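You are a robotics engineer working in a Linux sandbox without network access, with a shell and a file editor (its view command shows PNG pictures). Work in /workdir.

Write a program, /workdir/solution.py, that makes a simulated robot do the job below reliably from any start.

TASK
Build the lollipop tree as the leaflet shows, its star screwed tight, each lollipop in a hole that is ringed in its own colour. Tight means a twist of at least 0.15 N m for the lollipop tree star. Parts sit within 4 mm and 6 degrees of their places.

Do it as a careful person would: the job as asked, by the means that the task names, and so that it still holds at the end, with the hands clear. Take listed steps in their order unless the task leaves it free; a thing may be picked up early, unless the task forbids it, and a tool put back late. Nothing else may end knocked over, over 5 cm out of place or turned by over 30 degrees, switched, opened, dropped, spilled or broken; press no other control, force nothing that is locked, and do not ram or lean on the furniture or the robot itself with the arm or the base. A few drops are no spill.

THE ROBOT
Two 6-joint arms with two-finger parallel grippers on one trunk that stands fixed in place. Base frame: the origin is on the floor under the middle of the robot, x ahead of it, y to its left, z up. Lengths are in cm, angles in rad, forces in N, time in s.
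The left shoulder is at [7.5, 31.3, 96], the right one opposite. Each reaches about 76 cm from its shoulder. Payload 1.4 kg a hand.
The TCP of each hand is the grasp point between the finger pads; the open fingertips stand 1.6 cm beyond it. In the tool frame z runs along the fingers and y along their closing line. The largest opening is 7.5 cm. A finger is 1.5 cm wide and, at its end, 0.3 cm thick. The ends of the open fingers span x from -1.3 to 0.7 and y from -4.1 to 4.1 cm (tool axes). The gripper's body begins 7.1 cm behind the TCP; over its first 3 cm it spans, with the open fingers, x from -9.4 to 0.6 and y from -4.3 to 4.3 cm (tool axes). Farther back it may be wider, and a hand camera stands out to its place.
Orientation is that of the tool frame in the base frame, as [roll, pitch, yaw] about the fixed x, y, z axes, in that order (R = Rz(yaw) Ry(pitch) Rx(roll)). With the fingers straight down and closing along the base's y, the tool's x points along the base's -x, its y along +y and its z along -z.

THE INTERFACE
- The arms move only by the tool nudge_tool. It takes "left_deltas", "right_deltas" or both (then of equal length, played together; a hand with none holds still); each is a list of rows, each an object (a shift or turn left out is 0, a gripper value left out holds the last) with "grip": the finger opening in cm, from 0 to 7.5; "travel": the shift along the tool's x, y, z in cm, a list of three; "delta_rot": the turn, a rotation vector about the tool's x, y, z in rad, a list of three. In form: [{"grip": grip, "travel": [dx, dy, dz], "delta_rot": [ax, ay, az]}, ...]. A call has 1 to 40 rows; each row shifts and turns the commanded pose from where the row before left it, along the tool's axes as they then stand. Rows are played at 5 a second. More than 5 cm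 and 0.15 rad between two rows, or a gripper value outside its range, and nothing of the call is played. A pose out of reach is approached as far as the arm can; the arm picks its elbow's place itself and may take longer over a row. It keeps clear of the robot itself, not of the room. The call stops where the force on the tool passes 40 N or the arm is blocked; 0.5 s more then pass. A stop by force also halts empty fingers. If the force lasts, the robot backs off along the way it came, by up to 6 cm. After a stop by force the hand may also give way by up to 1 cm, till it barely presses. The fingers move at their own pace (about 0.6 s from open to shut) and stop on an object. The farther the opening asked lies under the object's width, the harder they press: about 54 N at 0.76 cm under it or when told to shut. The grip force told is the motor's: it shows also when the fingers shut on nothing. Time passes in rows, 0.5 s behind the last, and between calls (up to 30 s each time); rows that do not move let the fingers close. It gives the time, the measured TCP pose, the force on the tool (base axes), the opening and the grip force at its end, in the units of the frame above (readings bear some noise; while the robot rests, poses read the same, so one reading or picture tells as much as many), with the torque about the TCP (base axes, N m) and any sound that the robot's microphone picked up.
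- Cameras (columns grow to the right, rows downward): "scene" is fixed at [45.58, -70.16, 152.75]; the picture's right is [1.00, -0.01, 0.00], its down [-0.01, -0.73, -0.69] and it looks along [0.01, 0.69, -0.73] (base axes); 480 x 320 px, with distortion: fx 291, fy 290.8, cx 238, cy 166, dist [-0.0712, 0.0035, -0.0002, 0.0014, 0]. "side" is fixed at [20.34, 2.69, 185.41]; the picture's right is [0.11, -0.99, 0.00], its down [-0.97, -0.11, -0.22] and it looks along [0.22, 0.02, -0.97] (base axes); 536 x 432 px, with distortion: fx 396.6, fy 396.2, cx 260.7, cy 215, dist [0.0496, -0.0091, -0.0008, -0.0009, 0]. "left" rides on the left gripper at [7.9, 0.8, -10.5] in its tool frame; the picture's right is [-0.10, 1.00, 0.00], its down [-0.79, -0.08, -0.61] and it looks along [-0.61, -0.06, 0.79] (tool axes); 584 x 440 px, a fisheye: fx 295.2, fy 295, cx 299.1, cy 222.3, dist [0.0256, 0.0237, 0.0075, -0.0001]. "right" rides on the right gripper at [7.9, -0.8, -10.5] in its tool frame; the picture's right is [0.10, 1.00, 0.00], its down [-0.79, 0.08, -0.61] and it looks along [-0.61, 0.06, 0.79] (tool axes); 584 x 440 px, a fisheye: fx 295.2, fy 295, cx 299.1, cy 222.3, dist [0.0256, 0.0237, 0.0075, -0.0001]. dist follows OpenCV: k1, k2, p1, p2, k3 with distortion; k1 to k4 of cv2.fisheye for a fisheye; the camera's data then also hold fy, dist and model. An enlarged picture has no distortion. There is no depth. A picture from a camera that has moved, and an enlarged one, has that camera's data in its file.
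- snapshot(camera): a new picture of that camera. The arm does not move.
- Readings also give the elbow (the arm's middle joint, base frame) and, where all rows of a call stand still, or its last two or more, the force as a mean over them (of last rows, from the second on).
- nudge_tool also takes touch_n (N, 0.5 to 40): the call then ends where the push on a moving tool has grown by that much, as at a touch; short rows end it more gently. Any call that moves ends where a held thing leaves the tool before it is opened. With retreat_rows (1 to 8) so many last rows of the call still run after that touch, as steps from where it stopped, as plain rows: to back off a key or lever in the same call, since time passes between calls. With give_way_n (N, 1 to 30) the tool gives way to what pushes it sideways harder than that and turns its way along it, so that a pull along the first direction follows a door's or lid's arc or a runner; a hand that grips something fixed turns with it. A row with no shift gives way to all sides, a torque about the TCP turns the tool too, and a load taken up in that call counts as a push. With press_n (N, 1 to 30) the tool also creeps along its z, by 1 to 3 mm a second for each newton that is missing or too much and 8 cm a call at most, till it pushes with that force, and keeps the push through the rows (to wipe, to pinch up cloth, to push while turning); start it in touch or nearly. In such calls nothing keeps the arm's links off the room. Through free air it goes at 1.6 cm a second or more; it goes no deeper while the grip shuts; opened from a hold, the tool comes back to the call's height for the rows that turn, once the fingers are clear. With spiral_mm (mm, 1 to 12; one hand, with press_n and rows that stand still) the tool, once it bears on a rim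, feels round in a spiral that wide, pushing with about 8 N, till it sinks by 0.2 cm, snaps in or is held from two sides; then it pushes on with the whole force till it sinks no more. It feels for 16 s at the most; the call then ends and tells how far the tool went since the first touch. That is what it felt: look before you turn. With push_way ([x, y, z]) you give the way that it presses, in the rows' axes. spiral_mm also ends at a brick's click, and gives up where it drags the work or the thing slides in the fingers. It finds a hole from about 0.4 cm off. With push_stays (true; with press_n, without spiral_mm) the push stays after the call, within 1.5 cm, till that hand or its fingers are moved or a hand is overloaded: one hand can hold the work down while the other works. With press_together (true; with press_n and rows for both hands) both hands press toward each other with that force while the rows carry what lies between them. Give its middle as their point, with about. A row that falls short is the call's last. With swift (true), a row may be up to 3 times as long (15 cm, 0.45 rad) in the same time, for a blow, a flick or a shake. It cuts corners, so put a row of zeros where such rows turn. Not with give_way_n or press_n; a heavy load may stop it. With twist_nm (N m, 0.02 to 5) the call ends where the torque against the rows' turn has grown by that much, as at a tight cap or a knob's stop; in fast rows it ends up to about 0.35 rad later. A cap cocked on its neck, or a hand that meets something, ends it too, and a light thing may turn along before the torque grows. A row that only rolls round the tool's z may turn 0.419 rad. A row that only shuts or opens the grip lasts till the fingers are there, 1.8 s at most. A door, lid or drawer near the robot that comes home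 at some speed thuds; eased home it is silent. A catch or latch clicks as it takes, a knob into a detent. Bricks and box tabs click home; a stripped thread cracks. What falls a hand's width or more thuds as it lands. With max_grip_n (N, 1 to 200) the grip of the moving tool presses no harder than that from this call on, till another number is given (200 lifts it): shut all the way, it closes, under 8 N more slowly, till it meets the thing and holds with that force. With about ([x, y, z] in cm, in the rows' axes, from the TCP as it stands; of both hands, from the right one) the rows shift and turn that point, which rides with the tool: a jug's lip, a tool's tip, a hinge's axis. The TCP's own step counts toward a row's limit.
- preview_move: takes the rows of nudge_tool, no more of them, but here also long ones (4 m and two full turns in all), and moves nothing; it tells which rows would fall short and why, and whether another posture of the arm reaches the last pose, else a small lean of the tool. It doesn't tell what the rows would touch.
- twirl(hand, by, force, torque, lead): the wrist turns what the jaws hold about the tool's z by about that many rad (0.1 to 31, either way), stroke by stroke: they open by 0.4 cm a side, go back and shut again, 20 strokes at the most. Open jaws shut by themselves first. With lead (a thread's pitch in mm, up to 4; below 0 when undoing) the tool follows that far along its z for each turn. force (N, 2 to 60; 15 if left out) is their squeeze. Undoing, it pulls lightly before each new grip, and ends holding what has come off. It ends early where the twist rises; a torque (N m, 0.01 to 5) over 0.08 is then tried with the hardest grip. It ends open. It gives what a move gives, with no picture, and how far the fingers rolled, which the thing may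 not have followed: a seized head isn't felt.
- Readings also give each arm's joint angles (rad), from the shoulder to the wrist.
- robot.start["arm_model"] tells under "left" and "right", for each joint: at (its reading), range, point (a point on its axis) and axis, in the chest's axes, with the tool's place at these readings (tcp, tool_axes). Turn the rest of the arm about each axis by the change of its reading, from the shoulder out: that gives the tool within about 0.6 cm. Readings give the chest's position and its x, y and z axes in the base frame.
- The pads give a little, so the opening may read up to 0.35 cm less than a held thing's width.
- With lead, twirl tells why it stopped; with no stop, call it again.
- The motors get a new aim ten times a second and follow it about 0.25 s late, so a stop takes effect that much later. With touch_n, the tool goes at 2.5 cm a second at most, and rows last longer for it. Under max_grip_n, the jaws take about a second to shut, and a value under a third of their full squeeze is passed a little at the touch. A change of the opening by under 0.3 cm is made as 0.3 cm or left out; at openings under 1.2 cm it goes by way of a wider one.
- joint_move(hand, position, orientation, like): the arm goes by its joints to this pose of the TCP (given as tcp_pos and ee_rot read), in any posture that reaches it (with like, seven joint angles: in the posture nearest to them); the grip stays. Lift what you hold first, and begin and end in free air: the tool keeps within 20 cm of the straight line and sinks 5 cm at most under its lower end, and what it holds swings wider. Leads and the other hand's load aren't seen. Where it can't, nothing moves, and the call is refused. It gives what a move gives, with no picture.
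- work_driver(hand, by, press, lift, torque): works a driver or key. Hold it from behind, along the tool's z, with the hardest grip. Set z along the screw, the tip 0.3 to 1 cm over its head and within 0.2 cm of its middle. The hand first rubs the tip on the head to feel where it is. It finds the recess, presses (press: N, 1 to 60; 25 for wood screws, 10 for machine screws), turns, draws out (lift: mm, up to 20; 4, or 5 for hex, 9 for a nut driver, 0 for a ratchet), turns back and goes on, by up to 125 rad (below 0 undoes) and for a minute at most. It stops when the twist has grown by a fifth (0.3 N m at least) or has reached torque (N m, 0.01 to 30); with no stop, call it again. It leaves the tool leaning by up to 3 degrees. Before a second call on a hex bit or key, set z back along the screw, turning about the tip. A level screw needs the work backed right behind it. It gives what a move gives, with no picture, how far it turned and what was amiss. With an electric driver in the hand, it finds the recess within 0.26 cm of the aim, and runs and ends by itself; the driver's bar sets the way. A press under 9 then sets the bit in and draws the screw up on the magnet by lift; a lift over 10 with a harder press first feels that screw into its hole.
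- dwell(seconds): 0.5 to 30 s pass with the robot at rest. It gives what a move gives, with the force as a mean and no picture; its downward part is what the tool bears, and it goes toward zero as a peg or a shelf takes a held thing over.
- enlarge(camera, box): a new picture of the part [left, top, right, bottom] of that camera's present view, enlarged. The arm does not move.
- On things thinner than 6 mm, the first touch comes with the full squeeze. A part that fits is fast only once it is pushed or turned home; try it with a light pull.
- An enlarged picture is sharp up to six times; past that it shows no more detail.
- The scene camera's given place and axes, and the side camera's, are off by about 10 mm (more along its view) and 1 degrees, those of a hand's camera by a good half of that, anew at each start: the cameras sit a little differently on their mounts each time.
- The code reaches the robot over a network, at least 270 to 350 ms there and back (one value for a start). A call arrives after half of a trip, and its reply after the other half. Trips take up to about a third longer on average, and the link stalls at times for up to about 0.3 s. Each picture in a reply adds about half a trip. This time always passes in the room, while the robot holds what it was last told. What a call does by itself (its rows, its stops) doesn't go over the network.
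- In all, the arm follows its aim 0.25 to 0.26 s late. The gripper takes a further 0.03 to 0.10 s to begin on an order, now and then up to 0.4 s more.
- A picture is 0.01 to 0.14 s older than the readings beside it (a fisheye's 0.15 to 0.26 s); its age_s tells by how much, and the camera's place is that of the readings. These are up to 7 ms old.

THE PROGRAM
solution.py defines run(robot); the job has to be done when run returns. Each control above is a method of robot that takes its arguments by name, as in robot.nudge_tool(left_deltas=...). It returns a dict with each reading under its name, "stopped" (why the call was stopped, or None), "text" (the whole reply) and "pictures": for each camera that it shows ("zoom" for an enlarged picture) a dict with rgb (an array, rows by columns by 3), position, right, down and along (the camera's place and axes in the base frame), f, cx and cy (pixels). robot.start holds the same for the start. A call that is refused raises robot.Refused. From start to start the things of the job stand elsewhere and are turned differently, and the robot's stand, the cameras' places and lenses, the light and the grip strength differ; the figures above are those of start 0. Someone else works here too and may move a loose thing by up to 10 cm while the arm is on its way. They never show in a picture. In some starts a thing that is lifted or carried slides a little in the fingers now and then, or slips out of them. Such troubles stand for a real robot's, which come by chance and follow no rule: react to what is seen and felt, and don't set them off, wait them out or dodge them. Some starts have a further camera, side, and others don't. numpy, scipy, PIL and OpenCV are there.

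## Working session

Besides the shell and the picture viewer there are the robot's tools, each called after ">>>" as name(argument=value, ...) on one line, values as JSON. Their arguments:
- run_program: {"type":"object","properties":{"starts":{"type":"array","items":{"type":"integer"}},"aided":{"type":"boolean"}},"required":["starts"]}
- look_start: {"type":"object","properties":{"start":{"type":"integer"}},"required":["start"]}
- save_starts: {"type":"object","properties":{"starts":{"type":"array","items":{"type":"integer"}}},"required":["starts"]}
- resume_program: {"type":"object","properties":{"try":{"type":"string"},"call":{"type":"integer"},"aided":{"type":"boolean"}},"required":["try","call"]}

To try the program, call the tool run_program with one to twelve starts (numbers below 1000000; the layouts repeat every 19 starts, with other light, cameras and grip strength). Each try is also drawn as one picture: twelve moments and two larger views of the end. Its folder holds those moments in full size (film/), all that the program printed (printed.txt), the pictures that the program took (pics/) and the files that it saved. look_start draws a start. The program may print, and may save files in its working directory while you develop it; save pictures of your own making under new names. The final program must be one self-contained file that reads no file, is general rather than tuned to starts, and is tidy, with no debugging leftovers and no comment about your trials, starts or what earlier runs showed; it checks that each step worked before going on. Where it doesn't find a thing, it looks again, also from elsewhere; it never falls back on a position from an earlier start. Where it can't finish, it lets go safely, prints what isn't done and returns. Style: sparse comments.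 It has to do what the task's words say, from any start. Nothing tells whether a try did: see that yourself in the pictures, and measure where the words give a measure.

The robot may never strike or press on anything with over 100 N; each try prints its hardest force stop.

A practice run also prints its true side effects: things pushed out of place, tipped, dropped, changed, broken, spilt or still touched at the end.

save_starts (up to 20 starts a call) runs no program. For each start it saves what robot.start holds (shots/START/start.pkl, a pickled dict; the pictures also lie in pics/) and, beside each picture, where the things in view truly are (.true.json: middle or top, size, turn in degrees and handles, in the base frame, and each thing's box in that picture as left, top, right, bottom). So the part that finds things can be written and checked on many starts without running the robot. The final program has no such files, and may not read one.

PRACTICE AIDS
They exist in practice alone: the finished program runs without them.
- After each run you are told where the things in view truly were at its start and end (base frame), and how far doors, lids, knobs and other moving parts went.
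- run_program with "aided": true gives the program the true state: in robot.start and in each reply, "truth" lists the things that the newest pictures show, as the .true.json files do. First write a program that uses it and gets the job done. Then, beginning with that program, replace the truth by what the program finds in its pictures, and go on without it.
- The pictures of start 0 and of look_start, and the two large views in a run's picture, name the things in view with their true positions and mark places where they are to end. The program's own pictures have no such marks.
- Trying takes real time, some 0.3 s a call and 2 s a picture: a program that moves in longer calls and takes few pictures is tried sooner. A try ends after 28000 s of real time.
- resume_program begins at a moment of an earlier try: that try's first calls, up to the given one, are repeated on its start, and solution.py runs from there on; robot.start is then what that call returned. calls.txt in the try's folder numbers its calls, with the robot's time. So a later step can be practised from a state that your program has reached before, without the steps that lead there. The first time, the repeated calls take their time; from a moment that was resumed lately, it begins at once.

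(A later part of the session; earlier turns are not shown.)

```bash
cd /workdir; ls -la runs | tail -12; df -h /workdir | tail -1; du -sh runs; free -m; for s in 3 4 5 8 10 14 17 18; do echo "== $s"; ls runs/058_start$s 2>/dev/null | wc -l; tail -n 2 runs/058_start$s/log.txt 2>/dev/null | cut -c1-250; done
```

```text
drwxr-xr-x   5 agent agent 4096 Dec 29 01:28 057_start0
drwxr-xr-x   5 agent agent 4096 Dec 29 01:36 057_start15
drwxr-xr-x   5 agent agent 4096 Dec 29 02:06 057_start2
drwxr-xr-x   5 agent agent 4096 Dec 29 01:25 057_start7
drwxr-xr-x   5 agent agent 4096 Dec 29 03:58 058_start10
drwxr-xr-x   4 agent agent 4096 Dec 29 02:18 058_start14
drwxr-xr-x   4 agent agent 4096 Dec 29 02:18 058_start17
drwxr-xr-x   4 agent agent 4096 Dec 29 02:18 058_start18
drwxr-xr-x   4 agent agent 4096 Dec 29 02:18 058_start3
drwxr-xr-x   4 agent agent 4096 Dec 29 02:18 058_start4
drwxr-xr-x   5 agent agent 4096 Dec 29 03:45 058_start5
drwxr-xr-x   4 agent agent 4096 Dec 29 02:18 058_start8
/dev/vda        252G   49G   33G  61% /
47G	runs
               total        used        free      shared  buff/cache   available
Mem:            3984         385        2830          13        1021        3598
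Swap:              0           0           0
== 3
5
65 calibration 171 0 0.88 [48.76  6.74 77.63 -0.01]
== 4
5
65 calibration 176 0 0.68 [49.73  2.49 77.23  0.01]
117 calibration 176 189 0.74 [49.69  2.44 77.2   0.01]
== 5
29
1492 ROUND 6 True [] 2822.7
1494 END 2831.4 [('lol', 0), ('lol', 0), ('lol', 0), ('red', 5), ('ora', 6), ('gre', 6), ('blu', 5), ('pur', 6), ('red', 5), ('ora', 6), ('gre', 5), ('blu', 6), ('pur', 5), ('pin', 0), ('pin', 2), ('pin', 3)]
== 8
5
68 calibration 175 0 0.88 [38.38  1.69 77.61 -0.01]
== 10
30
1727 ROUND 5 True [] 3318.1
1729 END 3325.9 [('lol', 0), ('lol', 0), ('lol', 0), ('red', 6), ('ora', 6), ('gre', 5), ('blu', 5), ('pur', 5), ('red', 5), ('ora', 5), ('gre', 5), ('blu', 5), ('pur', 5), ('pin', 2), ('pin', 2), ('pin', 2)]
== 14
5
21    go left 1 [44.24  8.21 98.36] off 0.75
68 calibration 175 0 0.89 [46.79  8.22 78.03  0.02]
== 17
5
65 calibration 175 0 0.73 [43.74  6.49 77.58 -0.01]
== 18
5
65 calibration 167 0 0.79 [43.98  5.8  77.44 -0.03]
117 calibration 167 212 0.87 [43.82  5.84 77.46 -0.03]
```

```bash
cd /workdir; df -h . | tail -1; free -m; nproc; ls; ls runs | tail -40; du -sh runs; wc -l dev/*.py solution.py
```

```text
/dev/vda        252G   49G   33G  61% /
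               total        used        free      shared  buff/cache   available
Mem:            3984         385        2948          13         903        3599
Swap:              0           0           0
2
R0.pkl
R1.pkl
a.png
b.png
balls0.pkl
balls1.pkl
build.sh
cal
conv.py
dev
dev_ctx10
dev_ctx4
dev_ctx6
dev_ctx7
dev_ctx8
dev_ctx9
drift.py
e.py
ed.py
ev2.py
kin.py
land.pkl
lg.sh
lib.py
lol.pkl
m0.png
m1.png
mkst.py
mont.py
mt.py
o0.txt
o1.txt
o2.txt
o3.txt
pics
pst.py
res.pkl
rings.pkl
runs
sh.py
shots
slide.pkl
sm.sh
solution.py
st
start0
stp.py
sv
t.py
t1.py
t10.py
t11.py
t12.py
t13.py
t14.py
t15.py
t16.py
t17.py
t18.py
t19.py
t2.py
t20.py
t21.py
t22.py
t23.py
t24.py
t3.py
t30.py
t31.py
t32.py
t33.py
t34.py
t35.py
t36.py
t4.py
t5.py
t6.py
t7.py
t8.py
t9.py
tl.py
038_start5
039_start5
040_start5
041_start5
042_start5
043_start5
044_start5
045_start5
046_start5
047_start5
048_start5
049_start1
049_start16
049_start6
049_start9
050_start9
051_start9
052_start9
053_start9
054_start11
054_start16
054_start2
054_start6
055_start2
056_start0
056_start13
056_start15
056_start7
057_start0
057_start15
057_start2
057_start7
058_start10
058_start14
058_start17
058_start18
058_start3
058_start4
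058_start5
058_start8
47G	runs
    67 dev/dbg.py
     9 dev/e1.py
    18 dev/e2.py
     2 dev/e3.py
    18 dev/e4.py
    13 dev/e5.py
    23 dev/e6.py
    21 dev/e7.py
     6 dev/e8.py
    12 dev/e9.py
   249 dev/p1.py
   112 dev/p2.py
    51 dev/p2a.py
   194 dev/p2b.py
   300 dev/p2c.py
   175 dev/p3.py
   204 dev/p4.py
   205 dev/p5.py
   233 dev/p6.py
   258 dev/p7.py
   221 dev/p8.py
    77 dev/p8a.py
   153 dev/p8b.py
   309 dev/p9.py
    87 dev/x0.py
   103 dev/x1.py
  2820 solution.py
  5940 total
```

```bash
cd /workdir; cat dev/p1.py; cat dev/dbg.py; cat dev/e9.py; cat build.sh
```

```text
"""Builds the lollipop tree with two arms, guided by the hand cameras. Lengths are in cm."""
import contextlib
import itertools

import cv2
import numpy as np
from scipy import ndimage
from scipy.optimize import least_squares
from scipy.spatial.distance import cdist
from scipy.spatial.transform import Rotation

PI = np.pi
X, Y, Z = np.eye(3)


class Trouble(Exception):
    """A step did not work."""


class Lost(Trouble):
    """A thing is not where it was taken to be."""

    def __init__(self, thing):
        super().__init__(f'the {thing.name} got lost')
        self.thing = thing


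class Shifted(Trouble):
    """The tree has moved."""


# ---------------------------------------------------------------- geometry

def norm(v):
    return np.linalg.norm(v, axis=-1)


def unit(v):
    return np.asarray(v, float) / (norm(v)[..., None] + 1e-12)


def pose(p=(0, 0, 0), R=np.eye(3)):
    p = np.asarray(p, float)
    T = np.zeros(np.broadcast_shapes(p.shape[:-1], R.shape[:-2]) + (4, 4))
    T[..., :3, :3], T[..., :3, 3], T[..., 3, 3] = R, p, 1
    return T


def turn(axis, angle=1.0):
    v = np.asarray(angle, float)[..., None] * axis
    return pose(R=Rotation.from_rotvec(v.reshape(-1, 3)).as_matrix().reshape(v.shape[:-1] + (3, 3)))


def rotvec(T):
    return Rotation.from_matrix(T[..., :3, :3]).as_rotvec()


def twist(x):
    return pose(x[..., :3]) @ turn(x[..., 3:6])


def inv(T):
    R = np.swapaxes(T[..., :3, :3], -1, -2)
    return pose(-(R @ T[..., :3, 3:])[..., 0], R)


def at(T):
    return T[..., :3, 3]


def differ(A, B, distance, rotation):
    return norm(at(A) - at(B)) > distance or norm(rotvec(inv(A) @ B)) > rotation


def axis(T, k=2):
    return T[..., :3, k]


def carry(T, points):
    return np.asarray(points, float) @ np.swapaxes(T[..., :3, :3], -1, -2) + at(T)[..., None, :]


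def frame(p, z, x=(0.9, 0.31, 0.17)):
    z = unit(z)
    y = unit(np.cross(z, x))
    return pose(p, np.stack(np.broadcast_arrays(np.cross(y, z), y, z), -1))


def angle(a, b):
    return np.arccos(np.clip(np.sum(unit(a) * unit(b), -1), -1, 1))


def wrap(a, period=2 * PI):
    return (a + period / 2) % period - period / 2


def grid(*values):
    return [g.ravel() for g in np.meshgrid(*values, indexing='ij')]


def circle(n, radius=1.0, z=0.0, start=0.0):
    a = start + np.arange(n) * 2 * PI / n
    return np.c_[radius * np.cos(a), radius * np.sin(a), np.full(n, z)]


def tube(radius, z0, z1, n=32):
    return np.r_[circle(n, radius, z0), circle(n, radius, z1)]


def brick(xs, ys, zs):
    return np.array(list(itertools.product(xs, ys, zs)), float)


def beads(a, b, r0, r1, n):
    """A row of n spheres (x, y, z, radius) from a to b."""
    return np.linspace([*a, r0], [*b, r1], n)


def spheres(T, local):
    moved = carry(T, local[:, :3])
    return np.concatenate([moved, np.broadcast_to(local[:, 3:], moved.shape[:-1] + (1,))], -1)


def directions(n):
    k = np.arange(n) + 0.5
    z = 1 - 2 * k / n
    return np.c_[np.sqrt(1 - z * z) * np.cos(2.39996 * k), np.sqrt(1 - z * z) * np.sin(2.39996 * k), z]


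# ---------------------------------------------------------------- kinematics

UPPER, FORE, WRIST, HAND = 26.4, (24.5, 0, 6.0), 7.4, (4.4, 0, 16.63)
LOW = np.array([-2.0, -1.53, 0.56, -1.535, -1.535, -2.059])
HIGH = np.array([2.0, 2.05, 3.05, 1.535, 1.535, 2.059])
BACKLASH = np.array([0.0019, 0, 0, 0, 0.0007, 0.0003])
FINGER = np.vstack([beads((low + r, r, z), (0.65 - r, r, z), r, r, n) for z, low, r, n in (
    (1.45, -0.75, 0.17, 4), (1.0, -1.15, 0.21, 4), (0.5, -1.55, 0.25, 4), (-0.1, -2.05, 0.31, 4),
    (-0.9, -2.7, 0.46, 4), (-1.9, -3.6, 0.7, 3), (-3.1, -4.9, 0.95, 3), (-4.5, -6.3, 1.25, 3), (-6, -9.3, 1.35, 5))])
PALM = np.vstack([beads((-8.3, y, -8), (-0.5, y, -8), 1.2, 1.2, n) for y, n in ((-3.2, 5), (-1.1, 2), (1.1, 2), (3.2, 5))]
                 + [beads((-4.4, 0, -10.5), (-4.4, 0, -16.6), 3.7, 3.7, 3), beads((0.5, 0, -11.6), (5.5, 0, -11.6), 1, 1, 3), [[-8.2, 0, -10.2, 1.5]]])


def hand(width):
    """Spheres that fill the gripper at an opening."""
    finger = FINGER + [0, width / 2, 0, 0]
    return np.vstack([finger, finger * [1, -1, 1, 1], PALM])


def links(q):
    """Frames of upper arm, forearm, wrist, wrist yoke and tool, seen from the shoulder."""
    q = np.moveaxis(q, -1, 0)
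    upper = turn(Z, q[0]) @ pose(2 * X) @ turn(Y, q[1])
    fore = upper @ pose(UPPER * Z) @ turn(Y, q[2] - PI / 2)
    wrist = fore @ pose(FORE) @ turn(Y, q[3])
    yoke = wrist @ pose(WRIST * X) @ turn(Z, q[4]) @ turn(Y, PI / 2)
    return upper, fore, wrist, yoke, yoke @ turn(Z, q[5]) @ pose(HAND)


def solve(T):
    """Joint angles for tool poses seen from the shoulder; nan out of reach."""
    w = at(T @ pose(-np.array(HAND)))
    q0 = np.arctan2(w[..., 1], w[..., 0])
    Q = turn(Z, -q0) @ T
    z = axis(Q)
    q4, pitch = np.arcsin(np.clip(z[..., 1], -1, 1)), np.arctan2(-z[..., 2], z[..., 0])
    M = inv(turn(Y, pitch) @ turn(Z, q4) @ turn(Y, PI / 2)) @ Q
    r, h = norm(w[..., :2]) - 2 - WRIST * np.cos(pitch), w[..., 2] + WRIST * np.sin(pitch)
    d = np.hypot(r, h)
    c = (UPPER ** 2 + d ** 2 - np.dot(FORE, FORE)) / (2 * UPPER * d)
    q1 = np.arctan2(r, h) - np.arccos(np.where(np.abs(c) < 1, c, np.nan))
    slope = np.arctan2(UPPER * np.cos(q1) - h, r - UPPER * np.sin(q1)) + np.arctan2(FORE[2], FORE[0])
    return np.stack([q0, q1, slope - q1 + PI / 2, pitch - slope, q4, np.arctan2(M[..., 1, 0], M[..., 0, 0])], -1)


def leeway(q):
    return np.nan_to_num(np.minimum(q - LOW, HIGH - q), nan=-1).min(-1)


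# ---------------------------------------------------------------- pictures

def camera_pose(picture):
    R = np.array([picture['right'], picture['down'], picture['along']], float).T
    return pose(picture['position'], Rotation.from_matrix(R).as_matrix())


class View:
    """A hand camera's picture with the joint angles it was taken at."""

    def __init__(self, arm, picture):
        self.arm, self.width, self.rgb = arm, arm.width, picture['rgb']
        self.f = np.array([picture['f'], picture.get('fy', picture['f'])])
        self.c = np.array([picture['cx'], picture['cy']])
        self.k = picture['dist'] if picture.get('model') == 'fisheye' else None
        self.q = arm.read_joints(camera_pose(picture) @ inv(arm.mount), arm.motors) + arm.slack
        self.cache, self.others = {}, np.zeros((0, 4))
        self.place()

    def place(self):
        self.tool = self.arm.fk(self.q)
        self.T = self.tool @ self.arm.eye

    def bend(self, t):
        return t * np.polyval([*self.k[::-1], 1], t * t)

    def pixel(self, c):
        if self.k is None:
            return c[..., :2] / np.maximum(c[..., 2:], 1e-3) * self.f + self.c
        r = norm(c[..., :2]) + 1e-9
        return c[..., :2] * (self.bend(np.arctan2(r, c[..., 2])) / r)[..., None] * self.f + self.c

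    def project(self, points):
        return self.pixel((np.asarray(points, float) - at(self.T)) @ self.T[:3, :3])

    def sight(self, px):
        xy = (np.asarray(px, float) - self.c) / self.f
        if self.k is None:
            return unit(np.concatenate([xy, np.ones_like(xy[..., :1])], -1))
        table = np.linspace(0, 1.6, 800)
        t = np.interp(norm(xy), self.bend(table), table)[..., None]
        return np.concatenate([unit(xy) * np.sin(t), np.cos(t)], -1)

    def ray(self, px):
        return self.sight(px) @ self.T[:3, :3].T

    def on_level(self, px, z):
        d = self.ray(px)
        return at(self.T) + d * ((z - self.T[2, 3]) / np.minimum(d[..., 2:], -1e-3))

    def sample(self, image, px, outside=0.0):
        px = np.asarray(px, np.float32)
        flat = px.reshape(-1, 2)
        padded = np.resize(flat, (len(flat) // 1024 + 1, 1024, 2))
        out = cv2.remap(image, padded, None, cv2.INTER_LINEAR, borderValue=(outside,) * 4)
        return out.reshape((-1,) + image.shape[2:])[:len(flat)].reshape(px.shape[:-1] + image.shape[2:])

    def kept(self, key, make):
        if key not in self.cache:
            self.cache[key] = np.asarray(make(), np.float32)
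        return self.cache[key]

    @property
    def smooth(self):
        return self.kept('smooth', lambda: cv2.GaussianBlur(self.rgb.astype(np.float32), (0, 0), 0.7) + 2)

    @property
    def tone(self):
        """Red-blue and green-magenta log chroma and log brightness, relative to the base's white."""
        mix = np.array([[1, 0, -1], [-0.5, 1, -0.5], [1 / 3, 1 / 3, 1 / 3]]).T
        return self.kept('tone', lambda: np.log(self.smooth / self.arm.white) @ mix)
import traceback, pickle, time, os, io, types
np.set_printoptions(precision=2, suppress=True, linewidth=170)
CALLS = [0]; TROUBLES = [0]
OFF = os.environ.get('OFF')
def LOG(*a):
    a = [round(float(x), 2) if isinstance(x, (float, np.floating)) else x for x in a]
    TROUBLES[0] += a[0] == 'TROUBLE'
    if OFF: print(*a)
    else:
        with open('log.txt', 'a') as f: print(CALLS[0], *a, file=f)
_G = globals()
class _P(pickle.Pickler):
    def persistent_id(self, o):
        if type(o).__name__ in ('Robot', 'Spy'): return 'robot'
        if isinstance(o, type) and _G.get(o.__name__) is o and o.__module__ == __name__: return 'class:' + o.__name__
        if isinstance(o, dict) and 'smooth' in o: return 'cache'
class _U(pickle.Unpickler):
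    robot = None
    def find_class(self, m, n):
        return Exception if n == 'Refused' else super().find_class(m, n)
    def persistent_load(self, k):
        return self.robot if k == 'robot' else {} if k == 'cache' else _G.get(k[6:], _G['Job'])
def SAVE(name, obj):
    if OFF: return
    with open(name + '.pkl', 'wb') as f: _P(f).dump(obj)
def LOAD(path, robot=None):
    u = _U(open(path, 'rb')); u.robot = robot
    return u.load()
class Spy:
    def __init__(self, robot):
        self.r = robot; self.start = robot.start; self.Refused = robot.Refused; self.truth = robot.start.get('truth'); self.clock = 0
    def __getattr__(self, name):
        def call(**kw):
            CALLS[0] += 1
            if (self.clock > 4300 or TROUBLES[0] > 24) and not self.__dict__.get('cut'):
                self.cut = 1; raise RuntimeError('cut short')
            r = getattr(self.r, name)(**kw)
            if r.get('truth'): self.truth = r['truth']
            self.clock = r.get('clock', self.clock); self.last = r
            for k in r:
                if 'sound' in k or 'heard' in k: LOG('   SOUND', k, r[k])
            return r
        return call
KEEP = 1
def SHOT(v, tag, *shapes):
    if OFF: return
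    im = v.rgb.copy(); os.makedirs('dbg', exist_ok=True)
    if KEEP: SAVE(f'dbg/{CALLS[0]:04d}_{tag}', (v, shapes))
    for pieces, T in shapes:
        p, n, px, w = edges(v, pieces, T, .1)
        for a, b in zip(v.project(carry(T, p)), w):
            cv2.circle(im, tuple(int(round(c)) for c in a), 1, (0, 255, 0) if b > .25 else (255, 0, 0), -1)
    cv2.putText(im, f'{CALLS[0]} {tag}', (5, 30), 0, 1, (255, 255, 0), 2)
    os.makedirs('dbg', exist_ok=True); cv2.imwrite(f'dbg/{CALLS[0]:04d}_{tag}.jpg', im[..., ::-1])
def REVIVE(path, robot, cls):
    robot = Spy(robot); t, *rest = LOAD(path, robot); t.__class__ = cls
    for a in t.arms: a.robot = robot; a.read(robot.start); a.__dict__.setdefault('idle_twist', [.1])
    for x in t.things: x.failures = []; x.label = x.colour if x.kind == 'lollipop' else x.kind; x.pieces = Thing(x.kind, x.T, x.colour if x.kind == 'lollipop' else None).pieces
    level = t.arms[0].shoulder[2]; t.stand = [block((-30, -44, level - 16), (17.7, 44, level - 6)), block((-12, -7, level - 6), (6, 7, level + 90))]
    for s in t.__dict__.get('slots', []): s.upper = s.mouth[2] > 0; s.__dict__.setdefault('tolerance', .15 if s.upper else .2); s.blocked = False
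    t.refused = robot.Refused; t.__dict__.setdefault('slots', []); t.__dict__.setdefault('last_seen', {}); t.tight = True
    for a in t.arms: a.rest = np.array([0.35 * a.side, -0.3, 1.8, 1.22, 0, 0])
    return t
def TRUTH(robot, thing):
    L = [x for x in robot.truth or [] if thing.name.split()[0] in x['name']]
    x = min(L, key=lambda x: norm(at(thing.T) - x['centre'])) if L else None
    return x and (x['centre'], x['tilt'], x['yaw'])


def run(robot):
    robot = Spy(robot)  #D
    job = Job(robot)
    try:
        job.build()
    except Exception as trouble:
        print('Stopped:', trouble)
        LOG(traceback.format_exc())  #D
    job.withdraw()
    LOG('END', robot.clock, [(x['name'][:3], x['tilt']) for x in robot.truth or []])  #D
#!/bin/bash
# build.sh [extra files] -> solution.py (debug build) and lib.py
cd /workdir; cat dev/p1.py dev/dbg.py dev/p[2-9]*.py > lib.py; cat lib.py "$@" > solution.py
```

```bash
cd /workdir; cat dev/p2.py dev/p2a.py dev/p5.py
```

```text
# ---------------------------------------------------------------- the base's rings, and calibration on them

RING_INK = {'red': (0.84, 0.34, 0.32), 'orange': (0.98, 0.57, 0.33), 'green': (0.39, 0.69, 0.40),
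            'blue': (0.34, 0.53, 0.85), 'purple': (0.53, 0.40, 0.70), 'pink': (0.95, 0.52, 0.66)}
BASE_HOLES = circle(10, 8.8)


def blobs(mask, least):
    count, labels, stats, _ = cv2.connectedComponentsWithStats(mask.astype(np.uint8))
    for k in range(1, count):
        x, y, w, h, area = stats[k]
        if area >= least and x > 1 and y > 1 and x + w < mask.shape[1] - 1 and y + h < mask.shape[0] - 1:
            window = np.s_[y - 2:y + h + 2, x - 2:x + w + 2]
            yield window, labels[window] == k


def filled_hull(mask):
    return cv2.fillConvexPoly(np.zeros(mask.shape, np.uint8), cv2.convexHull(np.argwhere(mask)[:, ::-1]), 1)


def ring_marks(view, size):
    """Centre, colour name and surrounding white of coloured rings that are at most size pixels wide."""
    paper = cv2.morphologyEx(view.smooth, cv2.MORPH_CLOSE, np.ones((int(size) | 1,) * 2, np.uint8))
    ratio = view.smooth / cv2.blur(paper, (5, 5))
    ink = np.ptp(ratio, axis=-1)
    marks = []
    for window, blob in blobs(ink > 0.15, 12):
        strength = np.percentile(ink[window][blob], 85)
        colour = np.median(ratio[window][blob & (ink[window] > 0.8 * strength)], axis=0)
        white = np.median(paper[window][blob], axis=0)
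        disc = filled_hull(blob)
        weight = np.maximum(np.clip(ink[window] / strength, 0, 1) * ndimage.binary_dilation(disc), ndimage.binary_erosion(disc, iterations=2))
        hue = {name: angle(np.log(colour) - np.log(colour).mean(), np.log(c) - np.log(c).mean()) for name, c in RING_INK.items()}
        if strength > 0.2 and colour.max() > 0.5 and white.min() > 0.62 * white.max() and blob.sum() > 0.5 * disc.sum():
            marks.append((np.array(ndimage.center_of_mass(weight))[::-1] + [window[1].start, window[0].start], hue, white))
    return marks


def spot_base(view):
    """The base's pose as this view has it, with the pixels and colours of the rings it shows, or None."""
    marks = [m for m in ring_marks(view, 31) if view.ray(m[0])[2] < -0.25]
    if len(marks) < 7:
        return None
    px = np.array([m[0] for m in marks])
    floor = (view.on_level(px, view.T[2, 3] - 1) - at(view.T)) @ [1, 1j, 0]
    model = BASE_HOLES @ [1, 1j, 0]
    i, j = np.nonzero(~np.eye(len(px), dtype=bool))
    scale = (floor[j] - floor[i]) / (model[3] - model[0])
    gap = np.abs((floor[i, None] + scale[:, None] * (model - model[0]))[..., None] - floor) / (np.abs(scale)[:, None, None] + 1e-9)
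    best = np.argmax(np.maximum(1.5 - gap.min(2), 0).sum(1) * (np.abs(scale) > 1 / 60) * (np.abs(scale) < 1 / 10))
    middle = (floor[i[best]] - scale[best] * model[0]) / np.abs(scale[best])
    T = pose(at(view.T) + [middle.real, middle.imag, -1 / np.abs(scale[best])]) @ turn(Z, np.angle(scale[best]))
    match, seen = gap[best].argmin(1), gap[best].min(1) < 1.5
    for limit in (3, 1.2, 0.9):
        if seen.sum() < 7:
            return None
        miss = lambda x: (view.project(carry(T @ twist(x), BASE_HOLES[seen])) - px[match[seen]]).ravel()
        T = T @ twist(least_squares(miss, np.zeros(6), loss='soft_l1', f_scale=0.3).x)
        gap = norm(view.project(carry(T, BASE_HOLES))[:, None] - px)
        match, seen = gap.argmin(1), gap.min(1) < limit
    if seen.sum() < 7 or axis(T)[2] < 0.95:
        return None
    return T, {k: marks[match[k]] for k in np.flatnonzero(seen)}


def ring_sights(views):
    """The base's rough pose, the rings that each view shows of it, and the rings' colours."""
    spots = [(v, s) for v in views for s in [spot_base(v)] if s]
    yaws = np.array([np.arctan2(T[1, 0], T[0, 0]) for _, (T, _) in spots])
    yaw = np.angle(np.exp(10j * yaws).sum()) / 10
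    sights, hues = [], [[] for _ in BASE_HOLES]
    for (view, (_, marks)), own in zip(spots, yaws):
        for k, (px, hue, _) in marks.items():
            hole = (k + round((own - yaw) * 5 / PI)) % 10
            sights.append((view, hole, view.sight(px)))
            hues[hole].append(list(hue.values())[:5])
    for arm in {view.arm for view in views}:
        arm.white = np.median([m[2] for v, (_, marks) in spots if v.arm is arm for m in marks.values()], axis=0)
    base = pose(np.median([at(T) for _, (T, _) in spots], axis=0)) @ turn(Z, yaw)
    return base, sights, [list(RING_INK)[np.argmin(np.median(h, axis=0))] for h in hues]


def calibrate(arms, base, rings, balls=(), levels=()):
    """Fits the arms' errors and the base's pose, which it returns, to sights of rings and balls.

    A sight is a view, the ring's or ball's number and its place in that camera's frame. Most balls lie at their level over the base."""
    views, number, seen = zip(*rings, *balls)
    number, seen, n = np.array(number), np.array(seen), len(rings)
    q, owner = np.array([v.q for v in views]), np.array([arms.index(v.arm) for v in views])
    member = (number[n:] == np.unique(number[n:])[:, None]) * 1.0
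    prior = np.r_[[0.03] * 6, [0.7] * 3, [0.01] * 3, [0.25] * 3, [0.02] * 2]

    def miss(x):
        E = np.zeros((len(q), 4, 4))
        for k, (arm, error) in enumerate(zip(arms, x[4:].reshape(2, -1))):
            arm.error = error * prior
            E[owner == k] = arm.fk(q[owner == k]) @ arm.eye
        rays = unit((E[:, :3, :3] @ seen[..., None])[..., 0])
        across = np.eye(3) - 0.995 * rays[n:, :, None] * rays[n:, None]
        rough = at(E[n:]) + rays[n:] * norm(seen[n:])[:, None]
        centres = np.linalg.solve(np.tensordot(member, across, 1), np.tensordot(member, across @ rough[..., None], 1))[..., 0]
        points = np.r_[carry(pose(x[:3]) @ turn(Z, x[3]), BASE_HOLES[number[:n]]), member.T @ centres]
        heights = 12 * np.tanh((centres[:, 2] - x[2] - levels) / 0.8)
        return np.r_[(unit(points - at(E)) - rays).ravel() / 0.001, heights, x[4:]]

    start = np.r_[at(base), rotvec(base)[2], np.ravel([arm.error / prior for arm in arms])]
    x = least_squares(miss, start, loss='soft_l1', f_scale=2).x
    LOG('calibration', len(rings), len(balls), np.sqrt(np.mean(miss(x)[:3 * n] ** 2)), x[:4])  #D
    miss(x)
    return pose(x[:3]) @ turn(Z, x[3])


# ---------------------------------------------------------------- colours

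TONES = {'red': (1.05, -0.4, -1.0), 'orange': (1.2, 0.04, -0.55), 'green': (-0.03, 0.63, -0.8), 'blue': (-1.06, 0.03, -0.65),
         'purple': (-0.3, -0.46, -0.75), 'pink': (0.27, -0.39, -0.3), 'teal': (-0.84, 0.41, -0.65), 'yellow': (1.27, 0.48, -0.4),
         'wood': (0.6, 0.12, -0.5), 'table': (0.4, 0.08, -0.35), 'white': (0.001, 0, -0.1), 'mat': (-0.16, 0.02, -0.65),
         'steel': (0.02, 0, -0.7), 'dark': (0.001, 0, -1.7), 'brown': (1.4, 0.3, -1.4)}


def unlike(tone, colour, shade=0.0):
    """How far tones are from a colour, in steps of its usual spread; strong colours may lie in shade."""
    u, v, light = TONES[colour]
    full = np.hypot(u, v)
    along, across = (tone[..., 0] * u + tone[..., 1] * v) / full, (tone[..., 1] * u - tone[..., 0] * v) / full
    slack = 1 + shade * min(full, 1) * np.clip(light - tone[..., 2], 0, 1.5)
    return np.sqrt(((along - full) / (0.08 + 0.17 * full)) ** 2 + (across / (0.06 + 0.06 * full)) ** 2 + ((tone[..., 2] - light) / 0.4) ** 2) / slack


COLOURS = list(TONES)
SHADES = np.stack(np.meshgrid(np.arange(-2, 2.5, 0.03), np.arange(-1.2, 1.2, 0.03), np.arange(-3, 0.8, 0.1), indexing='ij'), -1)
ODDITY = np.stack([unlike(SHADES.astype(np.float32), name) for name in COLOURS])
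PALETTE = np.where(ODDITY.min(0) < 3.5, ODDITY.argmin(0), len(COLOURS)).astype(np.uint8)


def colours(view):
    """For each pixel the number of its colour."""
    def nearest():
        index = np.rint((view.tone - SHADES[0, 0, 0]) / (SHADES[1, 1, 1] - SHADES[0, 0, 0])).astype(int)
        return PALETTE[tuple(np.moveaxis(index.clip(0, np.array(PALETTE.shape) - 1), -1, 0))]

    return view.kept('colours', nearest)


def painted(view, colour):
    return view.kept(colour, lambda: colours(view) == COLOURS.index(colour))


def unhidden(view):
    """1 where no hand is in the way."""
    def mask():
        image = np.ones(view.rgb.shape[:2], np.uint8)
        hands = np.r_[spheres(view.tool, hand(view.width)), view.others]
        hands = hands[norm(hands[:, :3] - at(view.T)) > hands[:, 3] + 2.5]
        hands = hands[(hands[:, :3] - at(view.T)) @ axis(view.T) > 1]
        for px, radius in zip(view.project(hands[:, :3]), view.f[0] * (1.1 * hands[:, 3] + 0.3) / norm(hands[:, :3] - at(view.T))):
            cv2.circle(image, tuple(px.astype(int).tolist()), int(radius), 0, -1)
        dark = (view.tone[..., 2] < -1.0) & (norm(view.tone[..., :2]) < 0.3)
        return cv2.erode(((image > 0) | ~dark).astype(np.uint8), np.ones((3, 3), np.uint8))

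    return view.kept('unhidden', mask)


# ---------------------------------------------------------------- getting to know the table

BASE_HEIGHT, MAT_HEIGHT, RACK_HEIGHT = 2.3, 0.9, 2.3
WANTED = {'trunk': 1, 'tier': 1, 'bead': 1, 'star': 1, 'red': 2, 'orange': 2, 'green': 2, 'blue': 2, 'purple': 2, 'pink': 4}


def base_solid(T):
    return drum(10.5, -BASE_HEIGHT, 0).moved(T)


def top_view(views, points, ayes, noes, screen=None):
    """Where the views show the first colours rather than the second, leaving out what the screening spheres hide."""
    vote = np.array([(name in ayes) - (name in noes) for name in COLOURS + ['']], np.float32)
    total = np.zeros(points.shape[:-1], np.float32)
    for view in views:
        image = vote[colours(view).astype(int)] * unhidden(view)
        for ball in [] if screen is None else screen[(screen[:, :3] - at(view.T)) @ axis(view.T) > 5]:
            cv2.circle(image, tuple(view.project(ball[:3]).astype(int).tolist()), int(view.f[0] * (ball[3] + 0.25) / norm(ball[:3] - at(view.T))), 0, -1)
        near = points[..., 2] - view.T[2, 3] < -0.5 * norm(points - at(view.T))
        total[near] += view.sample(image, view.project(points[near])) * (-unit(points[near] - at(view.T))[:, 2] - 0.5)
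    return ndimage.uniform_filter(total, 3) > 0.15


def level_grid(T, xs, ys, step):
    x, y = np.meshgrid(np.arange(*xs, step), np.arange(*ys, step), indexing='ij')
    return carry(T, np.stack([x, y, 0 * x], -1))


def rectangles(mask, points, least):
    """Pose and half sizes of the rectangle that most of each large patch's rim follows, the largest first."""
    labels, _ = ndimage.label(mask)
    step = norm(points[1, 0] - points[0, 0])
    area = step ** 2 * np.bincount(labels.ravel())[1:]
    for k in np.argsort(-area)[:(area >= least).sum()]:
        patch = ndimage.binary_fill_holes(labels == k + 1)
        rim = points[patch & ~ndimage.binary_erosion(patch)]
        middle = np.median(points[patch], axis=0)
        half = [step * np.percentile(n[n > 0], 60) / 2 for n in (patch.sum(0), patch.sum(1))]
        place = lambda x: pose(middle + [*x[:2], 0]) @ turn(Z, x[2] / 20)
        x = np.r_[0, 0, 0, half]
        for scale in (1.5, 0.25):
            x = least_squares(lambda x: np.r_[(np.abs(carry(inv(place(x)), rim))[:, :2] - x[3:]).max(1), 0.03 * x[:3]], x, loss='cauchy', f_scale=scale).x
        yield place(x), x[3:] + step / 2


class Table(Room):
    """Finds the base, the fixtures around it and the loose parts."""
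    census, base = None, pose()

    def solids(self, skip=()):
        return super().solids(skip) + [base_solid(self.base)]

    def survey(self):
        self.views = []
        level = self.arms[0].shoulder[2]
        self.fixtures = [block((18, -90, 0), (120, 90, level - 3.5))]
        for arm in self.arms:
            self.go(arm, arm.rest, 7.5)
        self.base = self.search_base(level - 19)
        self.keep_high(15.5)
        for arm in self.arms:
            self.circle_base(arm, 9)
            self.park(arm)
        self.base, rings, self.ring_colours = ring_sights(self.views)
        self.base = calibrate(self.arms, self.base, rings)
        self.keep_high(13.5)
        for arm in self.arms:
            self.cover(arm, level_grid(self.base @ pose([0, 31 * arm.side, 0]), (-17, 17), (-15, 16), 3).reshape(-1, 3), 8, self.views)
            self.park(arm)
        SAVE('survey', (self, getattr(self.arms[0].robot, 'start').get('truth')))  #D
        self.take_stock(rings)

    def keep_high(self, height):
        x, _, z = at(self.base)
        self.fixtures = [block((18, -90, 0), (120, 90, z + height)), block((x + 13, -90, 0), (120, 90, 170))]

    @property
    def floor(self):
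        return self.base[2, 3] - BASE_HEIGHT

    def take_stock(self, rings):
        for view in self.views:
            view.place()
        balls = [b for colour in SWEETS for b in [(colour, *b) for b in find_balls(self.views, colour)] if len(b[2]) > 5]
        sights = [(v, k, carry(inv(v.T), [min(round_spots(v, colour), key=lambda p: angle(p - at(v.T), ball - at(v.T)))])[0])
                  for k, (colour, ball, shown) in enumerate(balls) for v in shown]
        self.map_table()
        inset = np.array([(self.mat_size - np.abs(carry(inv(self.mat), [ball])[0, :2])).min() for _, ball, _ in balls])
        levels = np.where(np.abs(inset) > 0.7, BALL - BASE_HEIGHT - MAT_HEIGHT * (inset < 0), 99)
        self.base = calibrate(self.arms, self.base, rings, sights, levels)
        for view in self.views:
            view.place()
        self.map_table()
        for name in WANTED:
            self.things += self.find(name, self.views)[:WANTED[name]]
        self.map_racks()

    def map_table(self):
        """The mat, the table under it, the leaflet that leans behind it and the corner where the shelf stands."""
        points = level_grid(pose([*self.base[:2, 3], self.floor]), (-30, 30), (-60, 60), 0.4)
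        mat = ndimage.binary_opening(top_view(self.views, points, ['mat'], ['table', 'wood', 'white', 'brown']), iterations=2)
        labels = ndimage.label(ndimage.binary_closing(mat, np.ones((3, 7))))[0]
        mat = filled_hull(labels == np.bincount(labels.ravel())[1:].argmax() + 1)
        self.mat, self.mat_size = next(rectangles(mat, points, 0))
        x, y = self.mat_size
        solids = [block((-x, -y, -3), (x, y, 0)), block((-x - 4, -y - 3, -8), (x + 40, y + 50, -MAT_HEIGHT)),
                  block((x + 1.5, -y - 60, -70), (x + 40, -y - 3, 110)), block((x + 24, -y - 60, -70), (x + 40, y + 50, 110))]
        points = level_grid(self.mat @ pose(-MAT_HEIGHT * Z), (x, x + 10), (-y, y), 0.4)
        for T, (depth, width) in rectangles(top_view(self.views, points, ['white'], ['table', 'wood', 'mat']), points, 40):
            solids.append(block((0, -width - 1, -25), (36, width + 1, 0.5)).moved(inv(self.mat) @ T @ pose(-depth * X) @ turn(Y, -1.1)))
        self.fixtures = [s.moved(self.mat) for s in solids]

    def map_racks(self):
        trunk = np.vstack([np.zeros((0, 4))] + [spheres(t.T, FILLING['trunk']) for t in self.things if t.kind == 'trunk'])
        x, y = self.mat_size - 0.7
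        wooden = True
        for height in (0.2, RACK_HEIGHT):
            points = level_grid(self.mat @ pose(height * Z), (-x, x), (-y, y), 0.2)
            wooden &= top_view(self.views, points, ['wood', 'table', 'brown'], ['mat', 'dark', 'steel', 'white', 'yellow'], trunk)
        wooden = ndimage.binary_opening(ndimage.binary_fill_holes(wooden), np.ones((8, 8)))
        for T, half in rectangles(wooden, points, 17):
            self.fixtures.append(block([*-half, -RACK_HEIGHT], [*half, 0]).moved(T))
            LOG('   rack', at(inv(self.base) @ T), rotvec(inv(self.base) @ T)[2], 2 * half) if OFF == '2' else 0  #D

    def find(self, name, views, around=None):
        """The things of this name that the views show, on the whole table or around a point, the surest first."""
        x, y = self.mat_size
        corners = carry(self.mat, brick([-x - 6, x + 16], [-y - 5, y + 18], [-1, 10]))
        low, high = corners.min(0), corners.max(0)
        if around is not None:
            low, high = np.maximum(low, around - [16, 16, 20]), np.minimum(high, around + [16, 16, 20])
        if name in SWEETS:
            balls = sorted(find_balls(views, name), key=lambda b: -len(b[1]))
            return [lollipop_at(views, name, ball, shown, self.stick_ways(ball)) for ball, shown in balls
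                    if (low - [0, 0, 2] < ball).all() and (ball < high).all() and base_solid(self.base).distance(ball) > 0.7]
        if name == 'tier':
            return [t for t in [find_tier(views, self.floor + DISC)] if t]
        if self.census is None or self.census.views is not views:
            self.census = Census(views, low, high)
        return [t for t in [find_trunk(self.census, self.floor) if name == 'trunk' else find_small(self.census, name)] if t]

    def stick_ways(self, ball):
        ways = directions(4000)
        tips = carry(inv(self.mat), ball + TIP * ways)
        overhang = tips[:, 1] < -self.mat_size[1] - 2
        if ball[2] > self.floor + 5:
            return ways[ways[:, 2] < -0.9]
        clear = base_solid(self.base).distance(ball + np.linspace(2, TIP, 6)[:, None, None] * ways).min(0) > -0.4
        return ways[((tips[:, 2] > -MAT_HEIGHT) | overhang) & (ways[:, 2] < 0.75) & clear]

    def search_base(self, level):
        for x, y in (45, 0), (45, 12), (45, -12), (56, 0), (34, 0), (45, 25), (45, -25):
            for arm in self.arms:
                q = self.lookouts(arm, [x, y, level], 34, 40)
                if len(q) and self.reach(arm, q[np.argmax(-axis(arm.fk(q) @ arm.eye)[:, 2] - 0.2 * np.abs(q - arm.q).max(1))]):
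                    view = self.look(arm)
                    spot = spot_base(view)
                    if spot:
                        self.views.append(view)
                        return spot[0]
                self.park(arm)
        raise Trouble('the base is not in sight')

    def circle_base(self, arm, count):
        """Takes pictures of the base in postures that differ as much as they can."""
        self.park(self.other(arm))
        q = self.lookouts(arm, at(self.base), 24, 40, 5000)
        rings = carry(inv(arm.fk(q) @ arm.eye), carry(self.base, BASE_HOLES))
        q = q[(arm.lens.sample(unhidden(arm.lens), arm.lens.pixel(rings)) > 0.5).sum(1) >= 9]
        traits, chosen = q * [2, 1, 1, 1, 1, 0.6], [0]
        while len(chosen) < min(count + 4, len(q)):
            chosen.append(np.argmax(norm(traits[:, None] - traits[chosen]).min(1)))
        todo, spare, good = list(q[chosen[:count]]), list(q[chosen[count:]]), 0
        while todo:
            self.reach(arm, todo.pop(np.argmin(np.abs(np.array(todo) - arm.q).max(1))))
            self.views.append(self.look(arm))
            if spot_base(self.views[-1]):
                good += 1
            elif spare:
                todo.append(spare.pop(0))
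        if good < 5:
            raise Trouble(f'the {arm.name} camera cannot make out the base')

    def cover(self, arm, points, count, known, near=20, enlarge=None):
        """Adds pictures to the known ones that show the points from new directions."""
        def worth(E):
            c = carry(inv(E), points)
            rays = unit(points - at(E)[..., None, :])
            shown = arm.lens.sample(unhidden(arm.lens), arm.lens.pixel(c)) * (c[..., 2] > 0.55 * norm(c))
            return shown * np.clip((50 - norm(c)) / 20, 0, 1) * np.clip(-2.5 * rays[..., 2] - 1, 0, 1), rays

        q = self.lookouts(arm, self.random.permutation(points), near, 40, 5000)[:400]
        gain, rays = worth(arm.fk(q) @ arm.eye)
        counted = 0
        for _ in range(min(count, len(q))):
            for view in known[counted:]:
                had, ways = worth(view.T)
                gain = gain * (1 - had * (0.4 + 0.6 * np.exp(-(angle(rays, ways) / 0.4) ** 2)))
            counted = len(known)
            best = np.argmax(gain.sum(1) / (4 + np.abs(q - arm.q).max(1)))
            gain[best] = 0
            if self.reach(arm, q[best], 7.5):
                known.append(self.look(arm, enlarge))
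```

```bash
cd /workdir; du -sh runs/* | sort -h | tail -30; ls runs/058_start10 | head -50; du -sh runs/058_start10/*  | sort -h | tail -5
```

```text
411M	runs/049_start16
450M	runs/046_start5
456M	runs/050_start9
464M	runs/045_start5
473M	runs/026_start4
498M	runs/028_start3
505M	runs/055_start2
586M	runs/056_start0
943M	runs/053_start9
1.1G	runs/033_start2
1.1G	runs/033_start5
1.2G	runs/033_start15
1.2G	runs/054_start2
1.3G	runs/056_start7
1.4G	runs/028_start1
1.4G	runs/033_start0
1.6G	runs/057_start7
1.7G	runs/058_start5
1.8G	runs/054_start11
1.8G	runs/054_start16
1.8G	runs/057_start0
1.8G	runs/058_start10
1.9G	runs/049_start1
1.9G	runs/056_start13
1.9G	runs/057_start15
2.1G	runs/054_start6
2.2G	runs/028_start4
2.4G	runs/057_start2
3.0G	runs/056_start15
3.3G	runs/049_start9
at1051.pkl
at1086.pkl
at1152.pkl
at1181.pkl
at1225.pkl
at1287.pkl
at1562.pkl
at159.pkl
at1727.pkl
at187.pkl
at212.pkl
at260.pkl
at534.pkl
at574.pkl
at647.pkl
at697.pkl
at732.pkl
at831.pkl
at883.pkl
at938.pkl
at998.pkl
calls.txt
dbg
film
film.png
log.txt
pics
printed.txt
solution.py
survey.pkl
49M	runs/058_start10/at883.pkl
49M	runs/058_start10/at938.pkl
49M	runs/058_start10/at998.pkl
153M	runs/058_start10/pics
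603M	runs/058_start10/dbg
```

```bash
cd /workdir; for d in runs/*; do b=$(basename $d); n=${b%%_*}; if [ "$n" -lt 57 ] 2>/dev/null; then rm -f $d/at*.pkl; rm -rf $d/dbg; [ "$n" -lt 56 ] && rm -rf $d/pics; fi; done; du -sh runs; df -h . | tail -1
for r in 058_start5 058_start10; do echo == $r; grep -E "TROUBLE|ROUND|ROOM|END|GONE|OPEN|   base|   stop" runs/$r/log.txt | sed 's/  */ /g' | cut -c1-170; done
```

```text
14G	runs
/dev/vda        252G   17G   65G  21% /
== 058_start5
470 base [ 0.06 -0.1 0.05] [-0.01 0.2 -0.7 ] 21
732 base [-0.38 -0.35 -0.07] [-0.04 0.04 0.43] 23
953 TROUBLE hand-over missed
1228 ROUND 7 True ['red', 'purple', 'blue', 'green', 'green', 'blue', 'pink', 'pink', 'pink', 'pink'] 2325.5
1228 TROUBLE Trouble('the red lollipop cannot be pushed') 
1492 ROUND 6 True [] 2822.7
1494 END 2831.4 [('lol', 0), ('lol', 0), ('lol', 0), ('red', 5), ('ora', 6), ('gre', 6), ('blu', 5), ('pur', 6), ('red', 5), ('ora', 6), ('gre', 5), ('blu', 6), ('pur', 5
== 058_start10
483 base [ 0. -0.03 -0.06] [ 0. 0.2 -0.53] 22
647 base [-0.49 -0.13 0.02] [ 0.03 0.04 -0.18] 17
697 base [-0.62 0.19 -0.02] [-0.01 0.01 0.47] 18
762 TROUBLE Lost('the green lollipop got lost') 
966 TROUBLE Shifted('the tree is not where it was') 
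982 base [-1.33 0.21 -0.1 ] [ 0.1 0.01 -1.75] 16
1092 TROUBLE Lost('the pink lollipop got lost') 
1108 TROUBLE Lost('the pink lollipop got lost') 
1255 base [-0.52 -0.15 -0.12] [ 0.1 0.03 -0.46] 11
1287 ROUND 7 True ['purple', 'orange', 'blue', 'green', 'green', 'purple', 'red', 'pink', 'pink', 'pink', 'pink'] 2462.7
1562 ROUND 6 True ['red', 'blue', 'orange', 'pink'] 2975.5
1727 ROUND 5 True [] 3318.1
1729 END 3325.9 [('lol', 0), ('lol', 0), ('lol', 0), ('red', 6), ('ora', 6), ('gre', 5), ('blu', 5), ('pur', 5), ('red', 5), ('ora', 5), ('gre', 5), ('blu', 5), ('pur', 5
```

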